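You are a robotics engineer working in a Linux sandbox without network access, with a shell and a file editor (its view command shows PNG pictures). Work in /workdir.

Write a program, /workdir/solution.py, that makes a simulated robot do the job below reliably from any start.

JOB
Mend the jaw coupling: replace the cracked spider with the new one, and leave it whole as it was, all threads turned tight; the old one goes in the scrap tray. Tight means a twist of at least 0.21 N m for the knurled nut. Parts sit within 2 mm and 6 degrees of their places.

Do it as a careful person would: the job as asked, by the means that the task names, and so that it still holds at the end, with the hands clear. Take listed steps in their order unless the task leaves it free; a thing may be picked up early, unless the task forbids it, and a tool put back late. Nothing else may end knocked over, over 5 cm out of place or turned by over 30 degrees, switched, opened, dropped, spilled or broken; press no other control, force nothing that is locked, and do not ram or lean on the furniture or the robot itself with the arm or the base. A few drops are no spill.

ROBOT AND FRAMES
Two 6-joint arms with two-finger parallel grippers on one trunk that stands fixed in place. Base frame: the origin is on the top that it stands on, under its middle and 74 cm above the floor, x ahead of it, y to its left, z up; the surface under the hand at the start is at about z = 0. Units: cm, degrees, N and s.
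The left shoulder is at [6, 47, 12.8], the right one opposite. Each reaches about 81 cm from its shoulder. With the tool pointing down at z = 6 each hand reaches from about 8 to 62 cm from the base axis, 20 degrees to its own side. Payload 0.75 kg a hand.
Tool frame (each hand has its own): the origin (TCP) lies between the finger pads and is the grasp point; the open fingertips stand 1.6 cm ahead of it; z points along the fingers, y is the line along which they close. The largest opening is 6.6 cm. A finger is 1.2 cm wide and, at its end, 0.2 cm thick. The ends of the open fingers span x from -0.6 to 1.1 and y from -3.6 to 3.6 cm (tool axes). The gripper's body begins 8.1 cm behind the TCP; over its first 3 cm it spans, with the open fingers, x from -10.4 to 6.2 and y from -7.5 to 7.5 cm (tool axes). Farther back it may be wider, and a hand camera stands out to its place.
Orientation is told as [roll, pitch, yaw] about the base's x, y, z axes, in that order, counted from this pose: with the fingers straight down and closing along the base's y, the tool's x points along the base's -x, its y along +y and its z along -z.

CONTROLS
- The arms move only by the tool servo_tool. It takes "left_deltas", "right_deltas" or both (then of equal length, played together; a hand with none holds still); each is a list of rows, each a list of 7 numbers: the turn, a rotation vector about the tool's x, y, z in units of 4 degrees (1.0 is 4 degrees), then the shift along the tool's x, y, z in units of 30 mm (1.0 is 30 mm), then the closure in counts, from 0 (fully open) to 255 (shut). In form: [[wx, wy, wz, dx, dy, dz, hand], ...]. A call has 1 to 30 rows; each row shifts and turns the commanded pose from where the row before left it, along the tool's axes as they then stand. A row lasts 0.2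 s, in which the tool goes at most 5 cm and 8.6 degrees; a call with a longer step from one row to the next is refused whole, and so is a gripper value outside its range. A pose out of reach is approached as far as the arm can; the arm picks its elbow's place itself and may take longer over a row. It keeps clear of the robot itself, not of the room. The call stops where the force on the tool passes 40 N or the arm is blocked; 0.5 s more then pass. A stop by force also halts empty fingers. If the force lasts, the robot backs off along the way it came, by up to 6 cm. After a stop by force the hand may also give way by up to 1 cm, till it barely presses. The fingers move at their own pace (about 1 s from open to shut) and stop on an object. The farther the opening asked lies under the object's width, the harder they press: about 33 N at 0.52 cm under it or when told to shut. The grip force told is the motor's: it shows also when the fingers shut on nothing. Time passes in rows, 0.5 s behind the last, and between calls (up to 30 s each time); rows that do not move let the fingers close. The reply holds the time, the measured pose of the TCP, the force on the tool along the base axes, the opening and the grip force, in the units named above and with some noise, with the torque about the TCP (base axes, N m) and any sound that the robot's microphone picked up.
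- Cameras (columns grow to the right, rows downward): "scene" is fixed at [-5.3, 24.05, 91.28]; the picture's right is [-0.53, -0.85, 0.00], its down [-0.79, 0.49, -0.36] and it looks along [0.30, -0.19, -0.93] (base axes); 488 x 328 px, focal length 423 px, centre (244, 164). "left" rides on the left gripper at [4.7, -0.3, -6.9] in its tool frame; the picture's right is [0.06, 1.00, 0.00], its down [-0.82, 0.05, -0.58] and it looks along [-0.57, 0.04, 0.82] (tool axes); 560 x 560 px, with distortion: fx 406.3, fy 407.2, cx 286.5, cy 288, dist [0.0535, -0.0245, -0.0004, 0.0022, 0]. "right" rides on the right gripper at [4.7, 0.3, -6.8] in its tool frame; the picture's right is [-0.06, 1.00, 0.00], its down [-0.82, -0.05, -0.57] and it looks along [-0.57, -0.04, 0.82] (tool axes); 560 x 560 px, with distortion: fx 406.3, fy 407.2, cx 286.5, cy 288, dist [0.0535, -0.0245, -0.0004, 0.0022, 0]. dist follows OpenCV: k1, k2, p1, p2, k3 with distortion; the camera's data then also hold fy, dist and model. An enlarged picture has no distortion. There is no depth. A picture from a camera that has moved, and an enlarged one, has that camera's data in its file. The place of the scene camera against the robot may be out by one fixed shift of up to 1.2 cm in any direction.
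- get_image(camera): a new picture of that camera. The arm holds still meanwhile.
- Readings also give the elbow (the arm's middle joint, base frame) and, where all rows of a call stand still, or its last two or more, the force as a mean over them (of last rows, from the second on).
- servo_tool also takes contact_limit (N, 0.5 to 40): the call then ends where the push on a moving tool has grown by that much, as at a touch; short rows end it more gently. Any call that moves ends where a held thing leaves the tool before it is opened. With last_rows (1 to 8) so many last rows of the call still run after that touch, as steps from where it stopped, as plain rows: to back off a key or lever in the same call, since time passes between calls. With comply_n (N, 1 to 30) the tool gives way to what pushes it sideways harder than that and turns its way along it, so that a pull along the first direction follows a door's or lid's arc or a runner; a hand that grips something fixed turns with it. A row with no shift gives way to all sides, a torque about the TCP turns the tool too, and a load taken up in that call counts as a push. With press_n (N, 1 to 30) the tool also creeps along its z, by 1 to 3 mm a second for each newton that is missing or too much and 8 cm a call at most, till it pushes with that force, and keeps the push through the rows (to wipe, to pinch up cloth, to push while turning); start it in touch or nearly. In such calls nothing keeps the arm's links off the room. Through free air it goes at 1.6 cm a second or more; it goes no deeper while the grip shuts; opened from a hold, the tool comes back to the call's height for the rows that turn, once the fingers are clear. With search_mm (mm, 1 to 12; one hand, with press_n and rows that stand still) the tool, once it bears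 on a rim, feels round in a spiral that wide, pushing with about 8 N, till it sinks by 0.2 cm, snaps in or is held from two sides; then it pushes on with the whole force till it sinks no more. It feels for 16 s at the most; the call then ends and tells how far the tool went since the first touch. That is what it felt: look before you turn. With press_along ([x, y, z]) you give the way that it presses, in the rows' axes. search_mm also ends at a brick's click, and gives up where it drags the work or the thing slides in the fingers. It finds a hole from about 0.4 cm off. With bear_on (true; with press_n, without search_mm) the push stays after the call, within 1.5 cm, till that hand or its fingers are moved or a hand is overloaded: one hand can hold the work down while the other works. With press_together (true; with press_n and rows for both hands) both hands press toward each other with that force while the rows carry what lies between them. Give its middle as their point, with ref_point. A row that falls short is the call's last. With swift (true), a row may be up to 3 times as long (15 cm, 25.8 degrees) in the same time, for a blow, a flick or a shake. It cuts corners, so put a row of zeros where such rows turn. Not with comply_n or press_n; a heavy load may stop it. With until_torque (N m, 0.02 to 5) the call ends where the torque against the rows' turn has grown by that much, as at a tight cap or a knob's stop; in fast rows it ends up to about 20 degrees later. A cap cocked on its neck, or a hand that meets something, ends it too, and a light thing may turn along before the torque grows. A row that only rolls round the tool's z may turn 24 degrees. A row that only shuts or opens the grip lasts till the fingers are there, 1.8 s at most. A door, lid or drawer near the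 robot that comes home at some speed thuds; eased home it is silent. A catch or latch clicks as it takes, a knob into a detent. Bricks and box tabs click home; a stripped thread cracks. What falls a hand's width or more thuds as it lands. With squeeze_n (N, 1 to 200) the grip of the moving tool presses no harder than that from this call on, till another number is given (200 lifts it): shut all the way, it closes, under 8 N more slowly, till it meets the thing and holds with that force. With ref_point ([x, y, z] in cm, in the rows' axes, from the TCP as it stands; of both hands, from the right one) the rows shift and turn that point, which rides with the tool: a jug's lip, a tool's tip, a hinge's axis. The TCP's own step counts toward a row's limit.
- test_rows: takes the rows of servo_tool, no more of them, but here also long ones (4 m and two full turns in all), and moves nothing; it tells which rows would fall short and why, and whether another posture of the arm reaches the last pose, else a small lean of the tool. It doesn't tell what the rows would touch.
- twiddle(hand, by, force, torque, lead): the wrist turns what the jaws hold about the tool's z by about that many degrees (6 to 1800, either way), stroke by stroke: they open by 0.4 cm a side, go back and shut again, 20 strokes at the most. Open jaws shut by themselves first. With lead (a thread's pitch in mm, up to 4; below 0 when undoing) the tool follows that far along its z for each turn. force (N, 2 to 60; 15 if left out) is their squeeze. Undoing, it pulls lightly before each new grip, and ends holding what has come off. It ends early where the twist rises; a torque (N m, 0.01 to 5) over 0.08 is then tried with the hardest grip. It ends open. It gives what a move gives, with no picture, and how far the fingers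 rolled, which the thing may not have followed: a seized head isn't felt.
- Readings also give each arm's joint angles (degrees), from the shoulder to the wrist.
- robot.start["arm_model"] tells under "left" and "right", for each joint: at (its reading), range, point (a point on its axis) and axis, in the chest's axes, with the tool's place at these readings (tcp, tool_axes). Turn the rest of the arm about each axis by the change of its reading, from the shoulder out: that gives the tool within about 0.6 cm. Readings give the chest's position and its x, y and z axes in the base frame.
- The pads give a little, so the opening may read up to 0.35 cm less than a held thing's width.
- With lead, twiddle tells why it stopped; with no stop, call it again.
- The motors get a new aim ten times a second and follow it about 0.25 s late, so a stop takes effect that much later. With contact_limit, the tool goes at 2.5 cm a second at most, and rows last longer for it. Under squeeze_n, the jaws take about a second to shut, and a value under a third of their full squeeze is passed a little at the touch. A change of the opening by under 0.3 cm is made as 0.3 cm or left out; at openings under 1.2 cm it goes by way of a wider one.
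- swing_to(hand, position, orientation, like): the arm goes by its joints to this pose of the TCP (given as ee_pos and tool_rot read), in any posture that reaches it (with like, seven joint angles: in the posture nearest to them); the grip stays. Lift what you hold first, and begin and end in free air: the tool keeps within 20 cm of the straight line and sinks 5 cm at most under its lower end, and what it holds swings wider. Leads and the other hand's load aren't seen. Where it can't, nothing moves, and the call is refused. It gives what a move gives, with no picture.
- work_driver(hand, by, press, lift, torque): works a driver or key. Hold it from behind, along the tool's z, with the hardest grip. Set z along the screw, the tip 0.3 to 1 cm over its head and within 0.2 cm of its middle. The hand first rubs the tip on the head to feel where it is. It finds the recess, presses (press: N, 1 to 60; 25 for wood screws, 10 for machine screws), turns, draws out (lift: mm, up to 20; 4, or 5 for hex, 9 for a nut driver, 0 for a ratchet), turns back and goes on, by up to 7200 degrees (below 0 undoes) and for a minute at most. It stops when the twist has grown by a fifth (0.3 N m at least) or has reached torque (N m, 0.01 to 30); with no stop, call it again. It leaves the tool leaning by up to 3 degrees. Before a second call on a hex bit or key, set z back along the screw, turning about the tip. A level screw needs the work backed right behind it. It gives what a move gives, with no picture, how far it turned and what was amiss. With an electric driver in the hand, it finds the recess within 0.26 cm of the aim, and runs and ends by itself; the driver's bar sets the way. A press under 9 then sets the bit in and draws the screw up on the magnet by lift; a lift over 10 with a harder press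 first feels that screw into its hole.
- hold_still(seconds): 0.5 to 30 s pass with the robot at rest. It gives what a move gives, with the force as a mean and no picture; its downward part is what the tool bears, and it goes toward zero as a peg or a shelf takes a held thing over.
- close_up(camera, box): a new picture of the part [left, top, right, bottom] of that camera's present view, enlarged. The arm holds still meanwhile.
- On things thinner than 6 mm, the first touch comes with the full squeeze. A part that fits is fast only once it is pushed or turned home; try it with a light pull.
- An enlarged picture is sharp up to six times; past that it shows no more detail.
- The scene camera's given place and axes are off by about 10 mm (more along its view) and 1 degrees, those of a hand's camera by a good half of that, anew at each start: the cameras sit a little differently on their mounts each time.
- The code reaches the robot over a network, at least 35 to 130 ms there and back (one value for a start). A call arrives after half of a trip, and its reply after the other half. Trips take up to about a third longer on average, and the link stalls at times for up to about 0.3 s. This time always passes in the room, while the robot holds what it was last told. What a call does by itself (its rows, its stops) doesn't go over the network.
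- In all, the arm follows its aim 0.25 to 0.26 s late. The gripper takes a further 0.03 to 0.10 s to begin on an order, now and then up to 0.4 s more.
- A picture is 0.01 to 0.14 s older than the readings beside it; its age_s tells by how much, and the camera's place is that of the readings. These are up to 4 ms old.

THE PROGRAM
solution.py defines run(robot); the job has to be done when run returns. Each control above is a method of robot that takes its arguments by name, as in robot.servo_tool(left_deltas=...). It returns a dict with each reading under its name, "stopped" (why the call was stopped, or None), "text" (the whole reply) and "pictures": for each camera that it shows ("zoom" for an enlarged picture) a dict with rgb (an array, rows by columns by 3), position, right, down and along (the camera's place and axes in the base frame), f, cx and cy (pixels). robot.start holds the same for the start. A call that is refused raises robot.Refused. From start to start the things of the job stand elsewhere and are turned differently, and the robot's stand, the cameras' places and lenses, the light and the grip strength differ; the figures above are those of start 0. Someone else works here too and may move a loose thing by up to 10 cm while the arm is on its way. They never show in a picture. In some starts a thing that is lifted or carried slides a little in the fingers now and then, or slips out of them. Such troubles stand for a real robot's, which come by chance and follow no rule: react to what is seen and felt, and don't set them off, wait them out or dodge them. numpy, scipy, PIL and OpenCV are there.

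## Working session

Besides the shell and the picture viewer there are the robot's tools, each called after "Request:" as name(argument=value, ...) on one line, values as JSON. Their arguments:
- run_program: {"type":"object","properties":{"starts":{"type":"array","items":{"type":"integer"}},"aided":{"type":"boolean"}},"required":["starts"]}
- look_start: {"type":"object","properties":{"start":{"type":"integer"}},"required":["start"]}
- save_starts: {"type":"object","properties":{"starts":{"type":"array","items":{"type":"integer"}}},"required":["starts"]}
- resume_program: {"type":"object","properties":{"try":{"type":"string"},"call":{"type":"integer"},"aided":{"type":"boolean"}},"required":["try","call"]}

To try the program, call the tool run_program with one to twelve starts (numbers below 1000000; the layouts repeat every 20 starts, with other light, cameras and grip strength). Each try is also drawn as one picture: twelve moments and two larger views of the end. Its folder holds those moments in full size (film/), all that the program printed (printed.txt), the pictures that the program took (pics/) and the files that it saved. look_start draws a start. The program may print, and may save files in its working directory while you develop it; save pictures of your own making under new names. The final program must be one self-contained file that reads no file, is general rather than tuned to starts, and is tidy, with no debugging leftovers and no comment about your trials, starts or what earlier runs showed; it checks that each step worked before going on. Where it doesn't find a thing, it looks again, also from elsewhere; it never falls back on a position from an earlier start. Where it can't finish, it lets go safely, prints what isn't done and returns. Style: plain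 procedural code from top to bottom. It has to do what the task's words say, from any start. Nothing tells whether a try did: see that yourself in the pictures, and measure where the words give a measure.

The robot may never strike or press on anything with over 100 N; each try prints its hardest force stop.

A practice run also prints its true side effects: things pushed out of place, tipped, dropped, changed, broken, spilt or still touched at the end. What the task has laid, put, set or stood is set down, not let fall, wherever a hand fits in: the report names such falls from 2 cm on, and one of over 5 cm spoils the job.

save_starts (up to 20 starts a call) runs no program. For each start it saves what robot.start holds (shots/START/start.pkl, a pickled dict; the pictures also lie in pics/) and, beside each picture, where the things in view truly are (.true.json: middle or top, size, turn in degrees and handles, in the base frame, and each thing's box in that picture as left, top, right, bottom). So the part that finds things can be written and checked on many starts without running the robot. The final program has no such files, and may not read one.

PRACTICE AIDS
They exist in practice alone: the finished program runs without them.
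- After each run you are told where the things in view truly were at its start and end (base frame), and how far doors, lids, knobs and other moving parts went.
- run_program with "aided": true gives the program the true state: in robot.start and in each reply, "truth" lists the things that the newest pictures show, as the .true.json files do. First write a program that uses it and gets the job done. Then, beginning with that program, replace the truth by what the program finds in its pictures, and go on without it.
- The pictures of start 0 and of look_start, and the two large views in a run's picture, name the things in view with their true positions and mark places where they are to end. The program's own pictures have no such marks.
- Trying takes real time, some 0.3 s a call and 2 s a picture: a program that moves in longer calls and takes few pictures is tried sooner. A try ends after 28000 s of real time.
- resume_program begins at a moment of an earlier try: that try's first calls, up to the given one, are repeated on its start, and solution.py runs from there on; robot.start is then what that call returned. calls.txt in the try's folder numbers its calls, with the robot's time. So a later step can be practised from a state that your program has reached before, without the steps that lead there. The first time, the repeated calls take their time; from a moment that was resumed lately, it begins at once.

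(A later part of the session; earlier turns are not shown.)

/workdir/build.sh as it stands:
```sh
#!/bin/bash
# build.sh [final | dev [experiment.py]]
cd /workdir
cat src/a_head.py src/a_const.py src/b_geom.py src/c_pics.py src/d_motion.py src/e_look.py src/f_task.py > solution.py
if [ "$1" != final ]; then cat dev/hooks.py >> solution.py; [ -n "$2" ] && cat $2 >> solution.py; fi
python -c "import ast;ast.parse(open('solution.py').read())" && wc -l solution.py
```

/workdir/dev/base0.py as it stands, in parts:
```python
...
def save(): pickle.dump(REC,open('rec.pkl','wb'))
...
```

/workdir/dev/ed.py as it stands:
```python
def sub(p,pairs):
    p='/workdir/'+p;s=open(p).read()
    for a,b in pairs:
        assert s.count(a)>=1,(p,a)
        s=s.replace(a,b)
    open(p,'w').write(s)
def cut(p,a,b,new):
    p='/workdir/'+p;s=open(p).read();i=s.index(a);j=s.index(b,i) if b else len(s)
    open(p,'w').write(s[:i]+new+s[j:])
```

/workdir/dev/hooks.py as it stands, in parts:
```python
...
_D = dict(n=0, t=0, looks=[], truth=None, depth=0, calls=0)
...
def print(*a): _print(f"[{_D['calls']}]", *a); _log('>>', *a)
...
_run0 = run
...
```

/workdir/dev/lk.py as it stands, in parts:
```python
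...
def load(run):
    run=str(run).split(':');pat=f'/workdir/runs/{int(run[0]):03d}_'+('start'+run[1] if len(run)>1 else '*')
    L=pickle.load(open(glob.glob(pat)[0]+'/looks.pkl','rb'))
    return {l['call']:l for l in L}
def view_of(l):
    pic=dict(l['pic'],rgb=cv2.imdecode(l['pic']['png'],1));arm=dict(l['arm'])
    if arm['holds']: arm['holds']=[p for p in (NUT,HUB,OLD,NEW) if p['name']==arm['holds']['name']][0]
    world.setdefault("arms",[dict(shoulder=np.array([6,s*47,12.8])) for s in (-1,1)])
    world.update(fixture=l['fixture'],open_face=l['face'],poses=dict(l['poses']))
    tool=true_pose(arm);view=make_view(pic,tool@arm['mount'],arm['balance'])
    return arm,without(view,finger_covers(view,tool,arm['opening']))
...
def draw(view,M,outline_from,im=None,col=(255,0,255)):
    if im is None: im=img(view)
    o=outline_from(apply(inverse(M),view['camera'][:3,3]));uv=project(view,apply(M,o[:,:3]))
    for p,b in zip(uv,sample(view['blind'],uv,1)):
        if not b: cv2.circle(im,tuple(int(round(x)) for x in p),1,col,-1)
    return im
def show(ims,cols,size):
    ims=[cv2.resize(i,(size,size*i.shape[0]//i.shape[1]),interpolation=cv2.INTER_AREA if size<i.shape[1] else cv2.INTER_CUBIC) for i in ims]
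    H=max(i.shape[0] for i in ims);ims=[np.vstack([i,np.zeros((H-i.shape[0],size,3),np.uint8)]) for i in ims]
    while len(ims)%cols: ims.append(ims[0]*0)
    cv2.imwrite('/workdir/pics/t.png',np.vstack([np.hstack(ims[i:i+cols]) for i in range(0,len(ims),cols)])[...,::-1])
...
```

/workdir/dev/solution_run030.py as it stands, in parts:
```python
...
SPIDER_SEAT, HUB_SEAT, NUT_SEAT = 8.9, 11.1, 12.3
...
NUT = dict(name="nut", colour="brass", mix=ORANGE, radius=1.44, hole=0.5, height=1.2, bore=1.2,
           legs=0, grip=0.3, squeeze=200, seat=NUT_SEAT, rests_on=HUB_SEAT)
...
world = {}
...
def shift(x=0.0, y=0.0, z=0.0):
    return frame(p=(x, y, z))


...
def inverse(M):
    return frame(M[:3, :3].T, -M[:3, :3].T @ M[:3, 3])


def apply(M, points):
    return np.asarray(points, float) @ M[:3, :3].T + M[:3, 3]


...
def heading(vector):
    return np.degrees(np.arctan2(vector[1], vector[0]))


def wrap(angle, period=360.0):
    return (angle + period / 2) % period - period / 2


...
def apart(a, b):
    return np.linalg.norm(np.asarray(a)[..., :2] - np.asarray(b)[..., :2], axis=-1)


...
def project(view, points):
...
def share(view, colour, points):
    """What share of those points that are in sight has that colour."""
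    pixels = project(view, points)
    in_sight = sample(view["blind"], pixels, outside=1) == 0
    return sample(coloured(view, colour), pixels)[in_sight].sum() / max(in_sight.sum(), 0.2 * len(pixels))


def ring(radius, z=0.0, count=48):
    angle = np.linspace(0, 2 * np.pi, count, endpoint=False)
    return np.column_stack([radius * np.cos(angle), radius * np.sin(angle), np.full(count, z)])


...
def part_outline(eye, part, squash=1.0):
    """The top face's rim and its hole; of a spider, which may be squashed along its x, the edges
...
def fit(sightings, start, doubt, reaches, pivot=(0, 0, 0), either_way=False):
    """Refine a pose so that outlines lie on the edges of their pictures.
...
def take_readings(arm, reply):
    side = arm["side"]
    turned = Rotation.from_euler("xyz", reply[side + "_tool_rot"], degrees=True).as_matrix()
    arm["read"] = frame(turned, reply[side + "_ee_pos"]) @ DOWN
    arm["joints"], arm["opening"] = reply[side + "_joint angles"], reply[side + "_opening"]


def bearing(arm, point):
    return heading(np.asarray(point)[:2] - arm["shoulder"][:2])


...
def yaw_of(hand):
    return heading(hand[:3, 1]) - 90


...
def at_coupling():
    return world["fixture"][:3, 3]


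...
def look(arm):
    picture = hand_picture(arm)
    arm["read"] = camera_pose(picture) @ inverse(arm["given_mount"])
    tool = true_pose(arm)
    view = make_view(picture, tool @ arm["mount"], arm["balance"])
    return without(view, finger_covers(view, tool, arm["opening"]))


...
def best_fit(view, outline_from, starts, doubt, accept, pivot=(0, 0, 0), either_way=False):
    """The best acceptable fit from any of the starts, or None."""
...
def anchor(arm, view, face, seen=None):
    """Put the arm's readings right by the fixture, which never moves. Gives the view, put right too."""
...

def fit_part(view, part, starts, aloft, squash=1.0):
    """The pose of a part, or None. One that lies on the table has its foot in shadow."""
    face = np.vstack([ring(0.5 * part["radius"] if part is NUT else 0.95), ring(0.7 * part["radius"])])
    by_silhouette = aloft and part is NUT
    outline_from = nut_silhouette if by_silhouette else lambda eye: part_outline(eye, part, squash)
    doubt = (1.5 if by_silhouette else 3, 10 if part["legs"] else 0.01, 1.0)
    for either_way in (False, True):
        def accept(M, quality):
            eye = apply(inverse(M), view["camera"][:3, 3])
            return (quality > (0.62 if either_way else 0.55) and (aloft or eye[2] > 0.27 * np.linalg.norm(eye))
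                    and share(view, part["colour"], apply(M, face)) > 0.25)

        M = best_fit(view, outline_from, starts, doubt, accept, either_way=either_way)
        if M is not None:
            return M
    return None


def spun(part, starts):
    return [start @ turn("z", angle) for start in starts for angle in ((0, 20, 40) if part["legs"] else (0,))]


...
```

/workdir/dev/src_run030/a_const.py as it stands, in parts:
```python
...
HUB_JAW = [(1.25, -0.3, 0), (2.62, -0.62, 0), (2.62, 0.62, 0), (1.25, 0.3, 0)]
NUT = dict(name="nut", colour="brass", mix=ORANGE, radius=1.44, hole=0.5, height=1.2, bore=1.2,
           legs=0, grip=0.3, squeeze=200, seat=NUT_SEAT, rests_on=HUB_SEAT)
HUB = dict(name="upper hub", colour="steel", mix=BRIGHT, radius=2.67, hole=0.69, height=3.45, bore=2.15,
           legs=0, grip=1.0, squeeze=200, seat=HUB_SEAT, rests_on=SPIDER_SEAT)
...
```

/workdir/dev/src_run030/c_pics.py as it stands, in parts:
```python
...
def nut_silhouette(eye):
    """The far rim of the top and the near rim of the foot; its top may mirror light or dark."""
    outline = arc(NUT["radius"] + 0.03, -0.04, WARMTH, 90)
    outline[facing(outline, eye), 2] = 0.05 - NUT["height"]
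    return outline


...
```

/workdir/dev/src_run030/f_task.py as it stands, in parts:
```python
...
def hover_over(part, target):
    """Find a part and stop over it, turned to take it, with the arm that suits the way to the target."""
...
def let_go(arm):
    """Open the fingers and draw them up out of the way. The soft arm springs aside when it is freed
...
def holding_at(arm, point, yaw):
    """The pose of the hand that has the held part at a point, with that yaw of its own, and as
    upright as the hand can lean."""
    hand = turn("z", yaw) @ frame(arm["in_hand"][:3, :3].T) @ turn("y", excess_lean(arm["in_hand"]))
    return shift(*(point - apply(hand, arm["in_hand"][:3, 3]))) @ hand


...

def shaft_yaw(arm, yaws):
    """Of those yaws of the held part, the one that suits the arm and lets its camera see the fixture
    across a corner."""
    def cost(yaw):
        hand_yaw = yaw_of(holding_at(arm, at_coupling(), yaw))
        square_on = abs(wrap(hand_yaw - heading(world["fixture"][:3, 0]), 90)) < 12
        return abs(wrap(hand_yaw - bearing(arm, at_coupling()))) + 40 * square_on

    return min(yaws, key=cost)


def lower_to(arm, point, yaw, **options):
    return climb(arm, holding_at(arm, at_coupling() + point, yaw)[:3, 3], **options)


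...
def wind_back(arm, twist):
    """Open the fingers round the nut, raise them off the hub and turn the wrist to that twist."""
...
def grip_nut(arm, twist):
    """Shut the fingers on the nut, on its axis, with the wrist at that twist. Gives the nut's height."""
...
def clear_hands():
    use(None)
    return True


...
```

```bash
cd /workdir; cat > /tmp/a.py <<'EOF'
exec(open('/workdir/dev/lk.py').read().split("if __name__")[0])
L=load('31:70');ims=[]
for c in (38,45,54):
    l=L[c];arm,v=view_of(l);v=anchor(arm,v,HUB_SEAT)
    M=world['fixture']@shift(z=12.3)
    uv=project(v,M[:3,3])[0].astype(int);sl=np.s_[uv[1]-110:uv[1]+90,uv[0]-100:uv[0]+100]
    ims.append(draw(v,M,nut_silhouette)[sl])
    w=np.uint8((v['channels'][...,3]+0.1)/0.35*255);ims.append(draw(v,M,nut_silhouette,np.dstack([w]*3).copy())[sl])
    print(c,fit([(v,nut_silhouette)],M,(1.5,0.01,1.0),(20,20,10,10,5,2.5,2))[1],fit([(v,lambda e:part_outline(e,NUT))],M,(1.5,0.01,1.0),(20,20,10,10,5,2.5,2))[1])
show([ims[i] for i in (0,2,4,1,3,5)],3,400)
EOF
python /tmp/a.py
```

```text
38 0.7222222222222222 0.8363636363636363
45 0.4444444444444444 0.7818181818181819
54 0.4222222222222222 0.7636363636363637
```

View /workdir/pics/t.png

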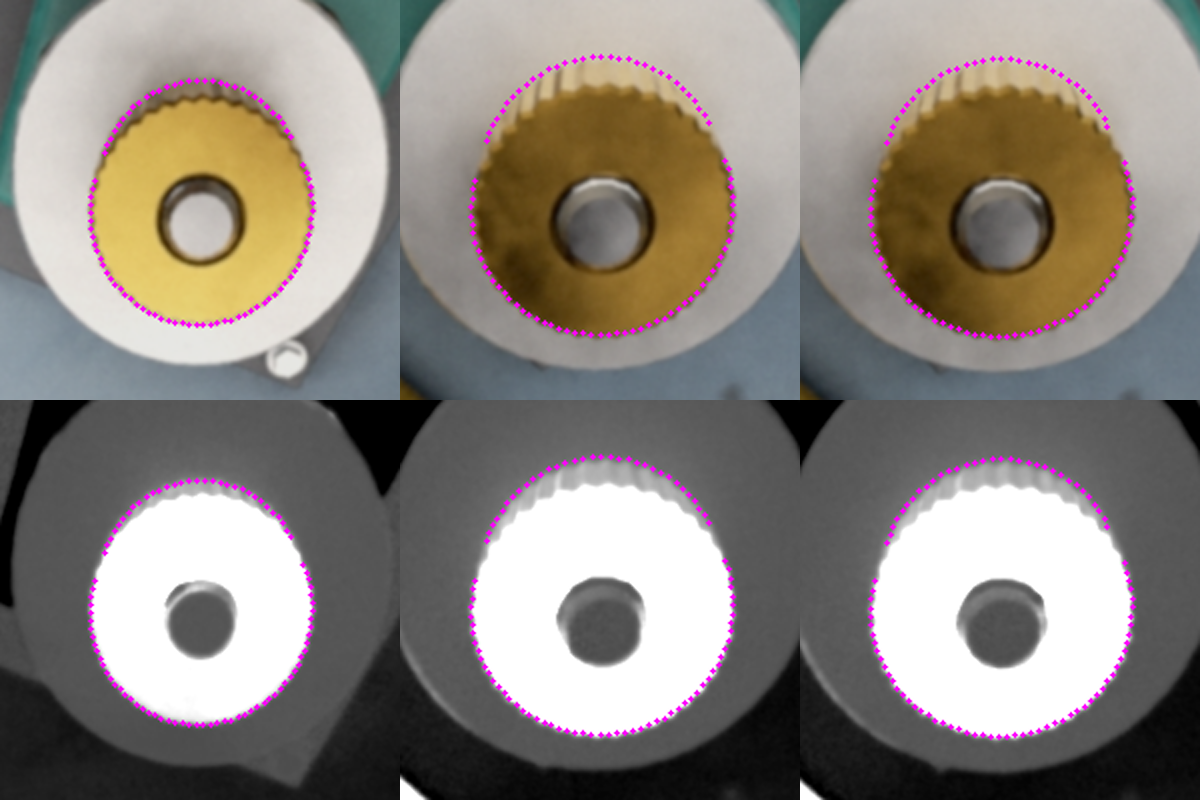

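```bash
cd /workdir; python - <<'EOF'
exec(open('dev/ed.py').read())
cut('src/e_look.py','def fit_part(','def spun(','''def fit_part(view, part, starts, aloft, squash=1.0):
    """The pose of a part, or None. A nut that is aloft has no shadow at its foot, so its silhouette serves too."""
    face = np.vstack([ring(0.5 * part["radius"] if part is NUT else 0.95), ring(0.7 * part["radius"])])
    outlines = [lambda eye: part_outline(eye, part, squash)]
    doubt = (3, 10 if part["legs"] else 0.01, 1.0)
    if aloft and part is NUT:
        outlines, doubt = [nut_silhouette] + outlines, (1.5, 0.01, 1.0)
    for either_way in (False, True):
        def accept(M, quality):
            eye = apply(inverse(M), view["camera"][:3, 3])
            return (quality > (0.62 if either_way else 0.55) and (aloft or eye[2] > 0.27 * np.linalg.norm(eye))
                    and share(view, part["colour"], apply(M, face)) > 0.25)

        for outline_from in outlines:
            M = best_fit(view, outline_from, starts, doubt, accept, either_way=either_way)
            if M is not None:
                return M
    return None


''')
EOF
./build.sh dev
```

```text
1788 solution.py
```

Request:
run_program(starts=[72,73,74,75,76,77,78,79,80,81,82,83], aided=true)

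```text
start 72: the program ran to its end; ended at 716 s after 598 calls; force stops 0; side effects: none; picture: runs/032_start72/film.png
truly, at the start (base frame, cm): new spider middle [39.6, -23.2, 0.8], turned -87.0 degrees; upper coupling hub middle [29.0, -5.0, 9.4], turned -90.0 degrees; knurled nut middle [29.0, -5.0, 11.7], turned -90.0 degrees; cracked spider middle [29.0, -5.0, 8.2], turned -90.0 degrees; scrap top [28.2, 21.2, 0.4], turned -117.0 degrees; leaflet middle [51.3, 4.8, 13.3], turned -89.0 degrees; scrap tray middle [28.2, 21.2, 1.5], turned -117.0 degrees
truly, at the end (base frame, cm): upper coupling hub middle [29.0, -5.0, 9.4], turned -91.0 degrees; knurled nut middle [29.0, -5.0, 11.7], turned 132.0 degrees; cracked spider middle [28.1, 21.3, 1.2], turned -30.0 degrees; scrap top [28.1, 20.9, 0.4], turned -118.0 degrees; scrap tray middle [28.1, 20.9, 1.5], turned -118.0 degrees
[598] The coupling is mended. The nut took a twist of 0.38 N m.

start 73: the program ran to its end; ended at 808 s after 668 calls; force stops 0; side effects: none; picture: runs/032_start73/film.png
truly, at the start (base frame, cm): new spider middle [37.6, -21.3, 0.8], turned -178.0 degrees; upper coupling hub middle [29.0, -10.0, 9.4], turned -90.0 degrees; knurled nut middle [29.0, -10.0, 11.7], turned -90.0 degrees; cracked spider middle [29.0, -10.0, 8.2], turned -90.0 degrees; scrap top [31.8, 11.8, 0.4], turned -76.0 degrees; scrap tray middle [31.8, 11.8, 1.5], turned -76.0 degrees; leaflet middle [55.0, -6.7, 13.3], turned -96.0 degrees
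truly, at the end (base frame, cm): new spider middle [29.0, -10.1, 8.2], turned -150.0 degrees; upper coupling hub middle [29.0, -10.0, 9.4], turned -91.0 degrees; knurled nut middle [29.0, -10.0, 11.7], turned 157.0 degrees; cracked spider middle [31.3, 11.8, 1.2], turned 5.0 degrees; scrap top [31.8, 11.8, 0.4], turned -76.0 degrees; scrap tray middle [31.8, 11.8, 1.5], turned -76.0 degrees
[668] The coupling is mended. The nut took a twist of 0.37 N m.

start 74: the program ran to its end; ended at 771 s after 629 calls; force stops 0; side effects: none; picture: runs/032_start74/film.png
truly, at the start (base frame, cm): new spider middle [34.0, -18.9, 0.8], turned -19.0 degrees; upper coupling hub middle [29.0, 0.0, 9.4], turned -90.0 degrees; knurled nut middle [29.0, 0.0, 11.7], turned -90.0 degrees; cracked spider middle [29.0, 0.0, 8.2], turned -90.0 degrees; scrap top [33.9, 21.1, 0.4], turned -112.0 degrees; leaflet middle [52.8, -13.6, 13.3], turned -82.0 degrees; scrap tray middle [33.9, 21.1, 1.5], turned -112.0 degrees
truly, at the end (base frame, cm): new spider middle [29.0, -0.1, 8.2], turned -28.0 degrees; upper coupling hub middle [29.0, 0.0, 9.4], turned -88.0 degrees; knurled nut middle [29.0, 0.0, 11.7], turned 125.0 degrees; cracked spider middle [33.1, 21.4, 1.2], turned -48.0 degrees; scrap top [33.9, 21.2, 0.4], turned -112.0 degrees; scrap tray middle [33.9, 21.2, 1.5], turned -112.0 degrees; leaflet middle [52.8, -13.6, 13.3], turned -82.0 degrees
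[142] Trying again: the nut slipped out of the fingers.
[629] The coupling is mended. The nut took a twist of 0.43 N m.

start 75: the program ran to its end; ended at 853 s after 684 calls; force stops 0; side effects: none; picture: runs/032_start75/film.png
truly, at the start (base frame, cm): new spider middle [33.3, -20.7, 0.8], turned 167.0 degrees; upper coupling hub middle [34.0, -5.0, 9.4], turned -90.0 degrees; knurled nut middle [34.0, -5.0, 11.7], turned -90.0 degrees; cracked spider middle [34.0, -5.0, 8.2], turned -90.0 degrees; scrap top [27.3, 22.7, 0.4], turned -89.0 degrees; scrap tray middle [27.3, 22.7, 1.5], turned -89.0 degrees; leaflet middle [64.6, 0.4, 13.3], turned -98.0 degrees
truly, at the end (base frame, cm): upper coupling hub middle [34.0, -5.0, 9.4], turned -89.0 degrees; knurled nut middle [34.0, -5.0, 11.7], turned 100.0 degrees; cracked spider middle [26.3, 23.0, 1.2], turned 27.0 degrees; scrap top [27.0, 22.3, 0.4], turned -89.0 degrees; scrap tray middle [27.0, 22.3, 1.5], turned -89.0 degrees
[147] Trying again: the nut does not come off.
[684] The coupling is mended. The nut took a twist of 0.35 N m.

start 76: the program ran to its end; ended at 793 s after 595 calls; force stops 0; side effects: none; picture: runs/032_start76/film.png
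truly, at the start (base frame, cm): new spider middle [20.0, -16.0, 0.8], turned 148.0 degrees; upper coupling hub middle [29.0, -5.0, 9.4], turned -90.0 degrees; knurled nut middle [29.0, -5.0, 11.7], turned -90.0 degrees; cracked spider middle [29.0, -5.0, 8.2], turned -90.0 degrees; scrap top [14.4, 16.5, 0.4], turned -66.0 degrees; scrap tray middle [14.4, 16.5, 1.5], turned -66.0 degrees; leaflet middle [57.0, -1.5, 13.3], turned -84.0 degrees
truly, at the end (base frame, cm): upper coupling hub middle [29.0, -5.0, 9.4], turned -91.0 degrees; knurled nut middle [29.0, -5.0, 11.7], turned 145.0 degrees; cracked spider middle [13.7, 16.1, 1.2], turned -164.0 degrees; scrap top [14.6, 15.9, 0.4], turned -66.0 degrees; scrap tray middle [14.6, 15.9, 1.5], turned -66.0 degrees
[595] The coupling is mended. The nut took a twist of 0.36 N m.

start 77: the program ran to its end; ended at 857 s after 665 calls; force stops 0; side effects: none; picture: runs/032_start77/film.png
truly, at the start (base frame, cm): new spider middle [18.0, -16.2, 0.8], turned -77.0 degrees; upper coupling hub middle [29.0, 0.0, 9.4], turned -90.0 degrees; knurled nut middle [29.0, 0.0, 11.7], turned -90.0 degrees; cracked spider middle [29.0, 0.0, 8.2], turned -90.0 degrees; scrap top [18.8, 15.6, 0.4], turned -69.0 degrees; scrap tray middle [18.8, 15.6, 1.5], turned -69.0 degrees; leaflet middle [52.6, 0.0, 13.3], turned -106.0 degrees
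truly, at the end (base frame, cm): new spider middle [29.0, -0.1, 8.2], turned -89.0 degrees; upper coupling hub middle [29.0, 0.0, 9.4], turned -88.0 degrees; knurled nut middle [29.0, 0.0, 11.7], turned 150.0 degrees; cracked spider middle [19.0, 15.7, 1.2], turned -136.0 degrees; scrap top [18.8, 15.6, 0.4], turned -69.0 degrees; scrap tray middle [18.8, 15.6, 1.5], turned -69.0 degrees
[665] The coupling is mended. The nut took a twist of 0.40 N m.

start 78: the program ran to its end; ended at 781 s after 669 calls; force stops 0; side effects: none; picture: runs/032_start78/film.png
truly, at the start (base frame, cm): new spider middle [34.1, -17.7, 0.8], turned -138.0 degrees; upper coupling hub middle [34.0, 0.0, 9.4], turned -90.0 degrees; knurled nut middle [34.0, 0.0, 11.7], turned -90.0 degrees; cracked spider middle [34.0, 0.0, 8.2], turned -90.0 degrees; scrap top [21.4, 17.7, 0.4], turned -81.0 degrees; scrap tray middle [21.4, 17.7, 1.5], turned -81.0 degrees; leaflet middle [58.9, -2.0, 13.3], turned -91.0 degrees
truly, at the end (base frame, cm): upper coupling hub middle [34.0, 0.0, 9.4], turned -88.0 degrees; knurled nut middle [34.0, 0.0, 11.7], turned 113.0 degrees; cracked spider middle [22.3, 16.3, 1.2], turned -58.0 degrees; scrap top [21.5, 17.3, 0.4], turned -81.0 degrees; scrap tray middle [21.5, 17.3, 1.5], turned -81.0 degrees
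[145] Trying again: the nut slipped out of the fingers.
[229] Trying again: the fingers met something beside the upper hub.
[669] The coupling is mended. The nut took a twist of 0.34 N m.

start 79: the program ran to its end; ended at 802 s after 638 calls; force stops 0; side effects: none; picture: runs/032_start79/film.png
truly, at the start (base frame, cm): new spider middle [29.4, -22.2, 0.8], turned -67.0 degrees; upper coupling hub middle [29.0, 5.0, 9.4], turned -90.0 degrees; knurled nut middle [29.0, 5.0, 11.7], turned -90.0 degrees; cracked spider middle [29.0, 5.0, 8.2], turned -90.0 degrees; scrap top [24.7, 26.6, 0.4], turned -93.0 degrees; scrap tray middle [24.7, 26.6, 1.5], turned -93.0 degrees; leaflet middle [51.7, 11.0, 13.3], turned -102.0 degrees
truly, at the end (base frame, cm): new spider middle [29.0, 4.9, 8.2], turned -90.0 degrees; upper coupling hub middle [29.0, 5.0, 9.4], turned -88.0 degrees; knurled nut middle [29.0, 5.0, 11.7], turned 172.0 degrees; cracked spider middle [24.3, 26.9, 1.2], turned 1.0 degrees; scrap top [24.6, 26.6, 0.4], turned -93.0 degrees; scrap tray middle [24.6, 26.6, 1.5], turned -93.0 degrees; leaflet middle [51.7, 11.0, 13.3], turned -102.0 degrees
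[151] Trying again: the nut slipped out of the fingers.
[419] Trying again: the nut slipped out of the fingers.
[638] The coupling is mended. The nut took a twist of 0.36 N m.

start 80: the program ran to its end; ended at 741 s after 630 calls; force stops 0; side effects: none; picture: runs/032_start80/film.png
truly, at the start (base frame, cm): new spider middle [21.5, -6.6, 0.8], turned 156.0 degrees; upper coupling hub middle [29.0, 5.0, 9.4], turned -90.0 degrees; knurled nut middle [29.0, 5.0, 11.7], turned -90.0 degrees; cracked spider middle [29.0, 5.0, 8.2], turned -90.0 degrees; scrap top [25.7, 23.2, 0.4], turned -53.0 degrees; scrap tray middle [25.7, 23.2, 1.5], turned -53.0 degrees; leaflet middle [53.0, 9.4, 13.3], turned -103.0 degrees
truly, at the end (base frame, cm): new spider middle [29.0, 5.1, 8.2], turned -150.0 degrees; upper coupling hub middle [29.0, 5.0, 9.4], turned -92.0 degrees; knurled nut middle [29.0, 5.0, 11.7], turned 115.0 degrees; cracked spider middle [24.4, 23.7, 1.2], turned -180.0 degrees; scrap top [25.4, 23.4, 0.4], turned -53.0 degrees; scrap tray middle [25.4, 23.4, 1.5], turned -53.0 degrees
[150] Trying again: the nut slipped out of the fingers.
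[630] The coupling is mended. The nut took a twist of 0.35 N m.

start 81: the program ran to its end; ended at 770 s after 596 calls; force stops 0; side effects: none; picture: runs/032_start81/film.png
truly, at the start (base frame, cm): new spider middle [19.8, -20.6, 0.8], turned 111.0 degrees; upper coupling hub middle [34.0, -5.0, 9.4], turned -90.0 degrees; knurled nut middle [34.0, -5.0, 11.7], turned -90.0 degrees; cracked spider middle [34.0, -5.0, 8.2], turned -90.0 degrees; scrap top [30.7, 17.1, 0.4], turned -59.0 degrees; scrap tray middle [30.7, 17.1, 1.5], turned -59.0 degrees; leaflet middle [57.0, -5.9, 13.3], turned -108.0 degrees
truly, at the end (base frame, cm): new spider middle [34.0, -5.1, 8.2], turned 90.0 degrees; upper coupling hub middle [34.0, -5.0, 9.4], turned -90.0 degrees; knurled nut middle [34.0, -5.0, 11.7], turned 150.0 degrees; cracked spider middle [30.6, 17.9, 1.2], turned -31.0 degrees; scrap top [30.4, 17.6, 0.4], turned -59.0 degrees; scrap tray middle [30.4, 17.6, 1.5], turned -59.0 degrees
[269] Trying again: the cracked spider is no longer where it was.
[596] The coupling is mended. The nut took a twist of 0.44 N m.

start 82: the program ran to its end; ended at 800 s after 636 calls; force stops 0; side effects: none; picture: runs/032_start82/film.png
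truly, at the start (base frame, cm): new spider middle [25.8, -16.7, 0.8], turned -57.0 degrees; upper coupling hub middle [34.0, -5.0, 9.4], turned -90.0 degrees; knurled nut middle [34.0, -5.0, 11.7], turned -90.0 degrees; cracked spider middle [34.0, -5.0, 8.2], turned -90.0 degrees; scrap top [41.2, 16.7, 0.4], turned -94.0 degrees; scrap tray middle [41.2, 16.7, 1.5], turned -94.0 degrees; leaflet middle [59.6, -16.1, 13.3], turned -104.0 degrees
truly, at the end (base frame, cm): upper coupling hub middle [34.0, -5.0, 9.4], turned -89.0 degrees; knurled nut middle [34.0, -5.0, 11.7], turned 154.0 degrees; cracked spider middle [40.4, 16.7, 1.2], turned 62.0 degrees; scrap top [41.2, 16.5, 0.4], turned -94.0 degrees; scrap tray middle [41.2, 16.5, 1.5], turned -94.0 degrees
[636] The coupling is mended. The nut took a twist of 0.37 N m.

start 83: the program ran to its end; ended at 765 s after 613 calls; force stops 0; side effects: none; picture: runs/032_start83/film.png
truly, at the start (base frame, cm): new spider middle [20.4, -11.6, 0.8], turned 135.0 degrees; upper coupling hub middle [29.0, 0.0, 9.4], turned -90.0 degrees; knurled nut middle [29.0, 0.0, 11.7], turned -90.0 degrees; cracked spider middle [29.0, 0.0, 8.2], turned -90.0 degrees; scrap top [29.2, 16.4, 0.4], turned -92.0 degrees; scrap tray middle [29.2, 16.4, 1.5], turned -92.0 degrees; leaflet middle [53.9, 5.5, 13.3], turned -100.0 degrees
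truly, at the end (base frame, cm): upper coupling hub middle [29.0, 0.0, 9.4], turned 151.0 degrees; knurled nut middle [29.0, 0.0, 11.7], turned 154.0 degrees; cracked spider middle [28.5, 17.0, 1.2], turned -30.0 degrees; scrap top [28.9, 16.2, 0.4], turned -93.0 degrees; scrap tray middle [28.9, 16.2, 1.5], turned -93.0 degrees
[613] The coupling is mended. The nut took a twist of 0.40 N m.
```

```bash
cd /workdir; cat > dev/tnut.py <<'EOF'
exec(open('/workdir/dev/lk.py').read().split("if __name__")[0])
from multiprocessing import Pool
def work(rs):
    L=load(rs);out=[]
    for c,l in L.items():
        if l.get('part')!='nut' or l.get('result') is None or not l['truth']: continue
        t=[t for t in l['truth'] if t['name']=='knurled nut']
        if not t or t[0]['centre'][2]<11: continue
        arm,v=view_of(l);v=anchor(arm,v,HUB_SEAT);z=t[0]['centre'][2]+0.6;row=[int(rs.split(':')[1]),c,z,l['result'][2,3]-z]
        for o in (nut_silhouette,lambda e:part_outline(e,NUT)):
            M=best_fit(v,o,[l['guess'],world['fixture']@shift(z=z)],(1.5,0.01,1),lambda M,q:True)
            if M is None: row+=[0,0,0];continue
            q=fit([(v,o)],M,(1.5,0.01,1),(2,))[1];row+=[q,M[2,3]-z,apart(M[:3,3],at_coupling())]
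        out.append(row)
    return out
if __name__=='__main__':
    R=np.array(sum(Pool(4).map(work,[f'{sys.argv[1]}:{d.split("start")[1]}' for d in glob.glob(f'/workdir/runs/{int(sys.argv[1]):03d}_*')]),[]))
    np.save('/tmp/nut.npy',R);print(len(R),'result dz',R[:,3].mean().round(3),R[:,3].std().round(3),np.abs(R[:,3]).max().round(2))
    for n,i in (('sil',4),('top',7)):
        for lo,hi in ((0,.55),(.55,.65),(.65,.75),(.75,.85),(.85,1.1)):
            m=(R[:,i]>=lo)&(R[:,i]<hi)
            if m.any(): print(n,lo,m.sum(),'dz',R[m,i+1].mean().round(3),R[m,i+1].std().round(3),np.abs(R[m,i+1]).max().round(2),'dxy',R[m,i+2].mean().round(3),R[m,i+2].max().round(2))
EOF
nproc; python dev/tnut.py 32; grep -n -B14 "does not come off" runs/032_start75/log.txt | cut -c1-190; grep -B8 "met something" runs/032_start78/log.txt | cut -c1-190
```

```text
2
297 result dz 0.016 0.052 0.15
sil 0.65 1 dz 0.084 0.0 0.08 dxy 0.014 0.01
sil 0.75 6 dz 0.029 0.074 0.13 dxy 0.06 0.16
sil 0.85 290 dz 0.015 0.051 0.15 dxy 0.048 0.16
top 0.55 15 dz 0.129 0.082 0.28 dxy 0.072 0.16
top 0.65 117 dz 0.106 0.075 0.26 dxy 0.058 0.14
top 0.75 124 dz 0.09 0.09 0.24 dxy 0.059 0.14
top 0.85 41 dz 0.06 0.088 0.25 dxy 0.055 0.14
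61-[123 195s]  hover_over -> right yaw 55 lean -0
62-[123 195s]  pick_up nut
63-[127 199s]   settle -> n=4 [-0.03 -0.01  0.08] [-1.3 -0.3  0.4]
64-[128 199s]   fit_fixture -> q 0.92/1 [34.94 -6.86 12.6 ] yaw 2.7 tilt 0.0
65-[128 199s]   see_part -> nut q 0.98/1 [34.96 -6.81 13.07] yaw 2.6 tilt 0.3 TRUE [34.0, -5.0, 12.4] -159.0 0
66-[128 199s]   settle -> n=0 [-0.04 -0.09  0.  ] [-1.  -0.3  0.5]
67-[131 202s]   climb -> True n=3 to [35.07 -6.64 13.77] at [35.04 -6.83 13.52]
68-[134 205s]   settle -> n=3 [0.   0.04 0.02] [ 0.4 -0.1  0.1]
69-[135 205s]   fit_fixture -> q 0.99/1 [34.99 -6.87 12.66] yaw 2.7 tilt 0.1
70-[135 205s]   see_part -> nut q 0.98/1 [34.95 -6.81 13.07] yaw 2.6 tilt 0.4 TRUE [34.0, -5.0, 12.4] -159.0 0
71-[142 212s]   climb -> False n=5 to [35.06 -6.68 15.19] at [35.04 -6.67 13.67] part [34.94 -6.82 13.09] yaw 2.6 tilt 1.3
72-[142 212s]   let_go [34.94 -6.82 13.09] yaw 2.6 tilt 1.3 lean -2
73-[144 214s]    settle -> n=1 [ 0.   -0.08 -0.21] [-1.   0.5 -0.3]
74-[147 217s]    climb -> True n=3 to [35.04 -6.67 15.67] at [35.07 -6.44 15.97]
75:[147 217s] >> Trying again: the nut does not come off.
[221 283s]   see_part -> upper hub q 0.95/1 [33.44  0.34 11.06] yaw 0.3 tilt 0.2 TRUE [34.0, 0.0, 9.4] -90.0 0
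[221 283s]  hover_over -> left yaw -59 lean 10
[221 283s]  pick_up upper hub
[224 286s]   settle -> n=3 [-0.03 -0.12  0.26] [-0.6 -0.4 -0.3]
[225 286s]   fit_fixture -> q 0.99/1 [33.4   0.35 12.62] yaw 0.2 tilt 0.2
[225 286s]   see_part -> upper hub q 0.93/1 [33.45  0.33 11.07] yaw 0.3 tilt 0.2 TRUE [34.0, 0.0, 9.4] -90.0 0
[226 287s]   settle -> n=1 [-0.08  0.06 -0.  ] [-0.8 -0.3 -0.4]
[229 289s]   climb -> False n=3 to [33.45  0.32 11.18] at [33.37  0.27 12.34]
[229 289s] >> Trying again: the fingers met something beside the upper hub.
```

```bash
cd /workdir; grep -h "hub\|hover_over ->\|measure_at\|put_on" runs/032_start83/log.txt | cut -c1-170 | sed -n 1,60p | grep -A14 "put_on CKPT" | tail -32; grep -B12 -A22 "419.*slipped" runs/032_start79/log.txt | cut -c1-180
```

```text
[328 400s]   measure_at_shaft -> [-0.   -0.07 10.5 ] yaw 119.9 tilt 0.5 op 5.59
[335 405s]   measure_at_shaft -> [-0.   -0.09  8.95] yaw 120.1 tilt 0.6 op 5.59
[343 414s] put_on CKPT
[348 425s]  hover_over -> left yaw -90 lean 5
[350 428s] put_on CKPT
[350 428s]  hover_over upper hub
[353 432s]   see_part -> upper hub q 0.91/1 [17.17 14.04  3.41] yaw -15.4 tilt 1.6 TRUE [16.7, 13.4, 1.7] -104.0 0
[353 432s]  hover_over -> left yaw -27 lean 5
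[353 432s]  pick_up upper hub
[355 434s]   see_part -> upper hub q 0.78/1 [17.14 14.03  3.49] yaw -15.4 tilt 1.6 TRUE [16.7, 13.4, 1.7] -104.0 0
[362 440s]   see_part -> upper hub q 0.78/1 [17.15 14.    3.52] yaw -15.4 tilt 1.2 TRUE [16.7, 13.4, 1.7] -104.0 0
[365 444s]  put_on_shaft CKPT
[368 449s]   measure_at_shaft -> [-0.48 -0.25 18.08] yaw -120.6 tilt 2.8 op 5.35
[379 459s]   measure_at_shaft -> [-0.07 -0.01 14.94] yaw -120.5 tilt 1.3 op 5.33
[386 464s]   measure_at_shaft -> [-0.24 -0.17 15.22] yaw -120.0 tilt 0.5 op 5.33
[393 469s]   measure_at_shaft -> [-0.1  -0.06 15.1 ] yaw -119.7 tilt 0.5 op 5.33
[396 472s]   measure_at_shaft -> [-0.08 -0.03 15.14] yaw -120.3 tilt 0.6 op 5.33
[400 475s]   measure_at_shaft -> [-0.04  0.07 13.81] yaw -120.4 tilt 0.9 op 5.33
[403 477s]   measure_at_shaft -> [-0.05 -0.05 12.69] yaw -120.3 tilt 0.9 op 5.33
--
[434 504s] put_on CKPT
[434 504s]  hover_over upper hub
[437 508s]   see_part -> upper hub q 0.83/1 [29.19  0.53 11.1 ] yaw -125.1 tilt 1.7 TRUE [29.0, 0.0, 9.4] 151.0 0
[437 508s]  hover_over -> left yaw -64 lean 5
[442 514s] hover_over -> left yaw -91 lean 5
[453 526s] put_on_shaft CKPT
[456 529s]  measure_at_shaft -> [-0.37  0.23 15.87] yaw -1.4 tilt 1.2 op 2.83
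[462 534s]  measure_at_shaft -> [-0.05 -0.07 14.16] yaw -0.0 tilt 0.2 op 2.83
[476 546s]  measure_at_shaft -> [ 0.   -0.02 13.13] yaw -0.0 tilt 2.0 op 2.83
[486 555s] hover_over -> left yaw -63 lean 5
[605 751s] hover_over -> left yaw -63 lean 5
[608 754s] hover_over -> left yaw -31 lean -0
[406 485s]  see_part -> nut q 0.82/1 [19.32 10.21  1.19] yaw -17.8 tilt 1.3 TRUE [20.3, 10.9, 0.6] 141.0 0
[408 487s]  settle -> n=2 [ 0.02 -0.03 -0.02] [ 0.1 -0.   0.1]
[411 490s]  climb -> True n=3 to [19.13 10.29  2.09] at [19.18 10.34  2.02]
[411 490s]  settle -> n=0 [-0.05 -0.06  0.07] [-0.1  0.2  0.4]
[412 490s]  see_part -> nut q 0.79/1 [19.44 10.19  1.18] yaw -17.8 tilt 1.4 TRUE [20.3, 10.9, 0.6] 141.0 0
[413 491s]  settle -> n=1 [ 0.01 -0.03  0.14] [ 0.1  0.2 -0.1]
[414 491s]  see_part -> nut q 0.77/1 [19.41 10.17  1.21] yaw -17.8 tilt 1.4 TRUE [20.3, 10.9, 0.6] 141.0 0
[417 496s] pick_up -> opening 2.92
[417 496s] free_spot -> [15.  9.  0.]
[417 496s] set_down [15.  9.  0.]
[418 497s]  !! servo_tool stopped in row 1 (left hand): the held thing left the tool; the commanded pose is now the measured one ['stopped in row 1 (left hand): the held thing left
[419 500s]  !! hold_still None []
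[419 500s] >> Trying again: the nut slipped out of the fingers.
[419 500s] let_go 
[421 503s] hover_over nut
[423 504s]  see_part -> nut q 0.86/1 [19.59 10.55  1.36] yaw -17.6 tilt 1.7 TRUE [20.5, 11.2, 0.6] 143.0 0
[423 504s] hover_over -> left yaw -39 lean 22
[423 504s] pick_up nut
[425 508s]  settle -> n=2 [-0.04 -0.07  0.19] [-0.6 -0.2 -0.2]
[426 508s]  see_part -> nut q 0.83/1 [19.66 10.53  1.29] yaw -17.6 tilt 1.7 TRUE [20.5, 11.2, 0.6] 143.0 0
[426 508s]  settle -> n=0 [ 0.06 -0.04  0.  ] [-0.6 -0.1 -0.2]
[428 511s]  climb -> True n=2 to [19.49 10.64  2.19] at [19.5  10.89  2.07]
[434 516s]  settle -> n=6 [-0.03  0.27 -0.11] [ 0.  -0.2 -0.2]
[435 516s]  see_part -> nut q 0.79/1 [19.69 10.52  1.28] yaw -17.6 tilt 1.2 TRUE [20.5, 11.2, 0.6] 143.0 0
[441 522s]  settle -> n=6 [-0.01 -0.11  0.12] [-0.5 -0.1 -0.2]
[442 522s]  see_part -> nut q 0.82/1 [19.7  10.54  1.27] yaw -17.6 tilt 1.2 TRUE [20.5, 11.2, 0.6] 143.0 0
[445 526s] pick_up -> opening 2.81
[445 526s] free_spot -> [15.  9.  0.]
[445 526s] set_down [15.  9.  0.]
[449 530s]  see_in_hand -> q 0.89/1 op 2.81 [-0.12  0.02  0.82] at [15.3   8.5   5.87] yaw -14.6 tilt 0.7 TRUE [16.1, 9.2, 5.2] 146.0 2
[450 532s]  settle -> n=1 [-0.05  0.16  0.07] [ 0.7  0.1 -0.4]
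[454 535s]  climb -> True n=4 to [14.66  9.23  2.61] at [14.68  9.49  2.65] part [15.03  9.27  1.93] yaw -14.2 tilt 0.1
[459 539s]  climb -> False n=5 to [14.66  9.23  1.11] at [14.68  9.46  1.88] part [15.03  9.23  1.17] yaw -13.8 tilt 0.5
[459 539s]  let_go [15.03  9.23  1.17] yaw -13.8 tilt 0.5 lean 23
[464 545s]   climb -> True n=4 to [14.68  9.46  3.88] at [14.64  9.43  3.91]
```

```bash
cd /workdir; python - <<'EOF'
exec(open('dev/ed.py').read())
sub('src/a_const.py',[('radius=1.44,','radius=1.455,')])
sub('src/c_pics.py',[('NUT["radius"] + 0.03','NUT["radius"] + 0.015')])
cut('src/f_task.py','def shaft_yaw(','def lower_to(','''def shaft_yaw(arm, yaws):
    """Of those yaws of the held part, the one that suits the arm and lets its camera see the fixture
    across a corner. The hub goes back as it was, at the first, unless that is too much for the wrist."""
    def cost(yaw):
        hand_yaw = yaw_of(holding_at(arm, at_coupling(), yaw))
        square_on = abs(wrap(hand_yaw - heading(world["fixture"][:3, 0]), 90)) < 12
        as_it_was = arm["holds"] is HUB and yaw == yaws[0]
        return abs(wrap(hand_yaw - bearing(arm, at_coupling()))) + 40 * square_on - 90 * as_it_was

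    return min(yaws, key=cost)


''')
EOF
cat > dev/xcheck.py <<'EOF'
def _nut():
    return [t['yaw'] for t in _D['truth'] or [] if t['name'] == 'knurled nut']
def _experiment(robot):
    _run0(robot)
    arm, M = hover_over(NUT, at_coupling()); out = [_nut()]
    for torque in (0.21, 0.26, 0.32):
        grip_nut(arm, 0)
        rep = robot.twiddle(hand=arm['side'], by=40, force=30, torque=torque, lead=1.25)
        take_readings(arm, rep); arm['aim'] = arm['read']
        wind_back(arm, 0); look(arm); out.append((torque, _nut()))
    print('CHECK', out)
    let_go(arm); clear_hands()
EOF
./build.sh dev dev/xcheck.py
```

```text
1801 solution.py
```

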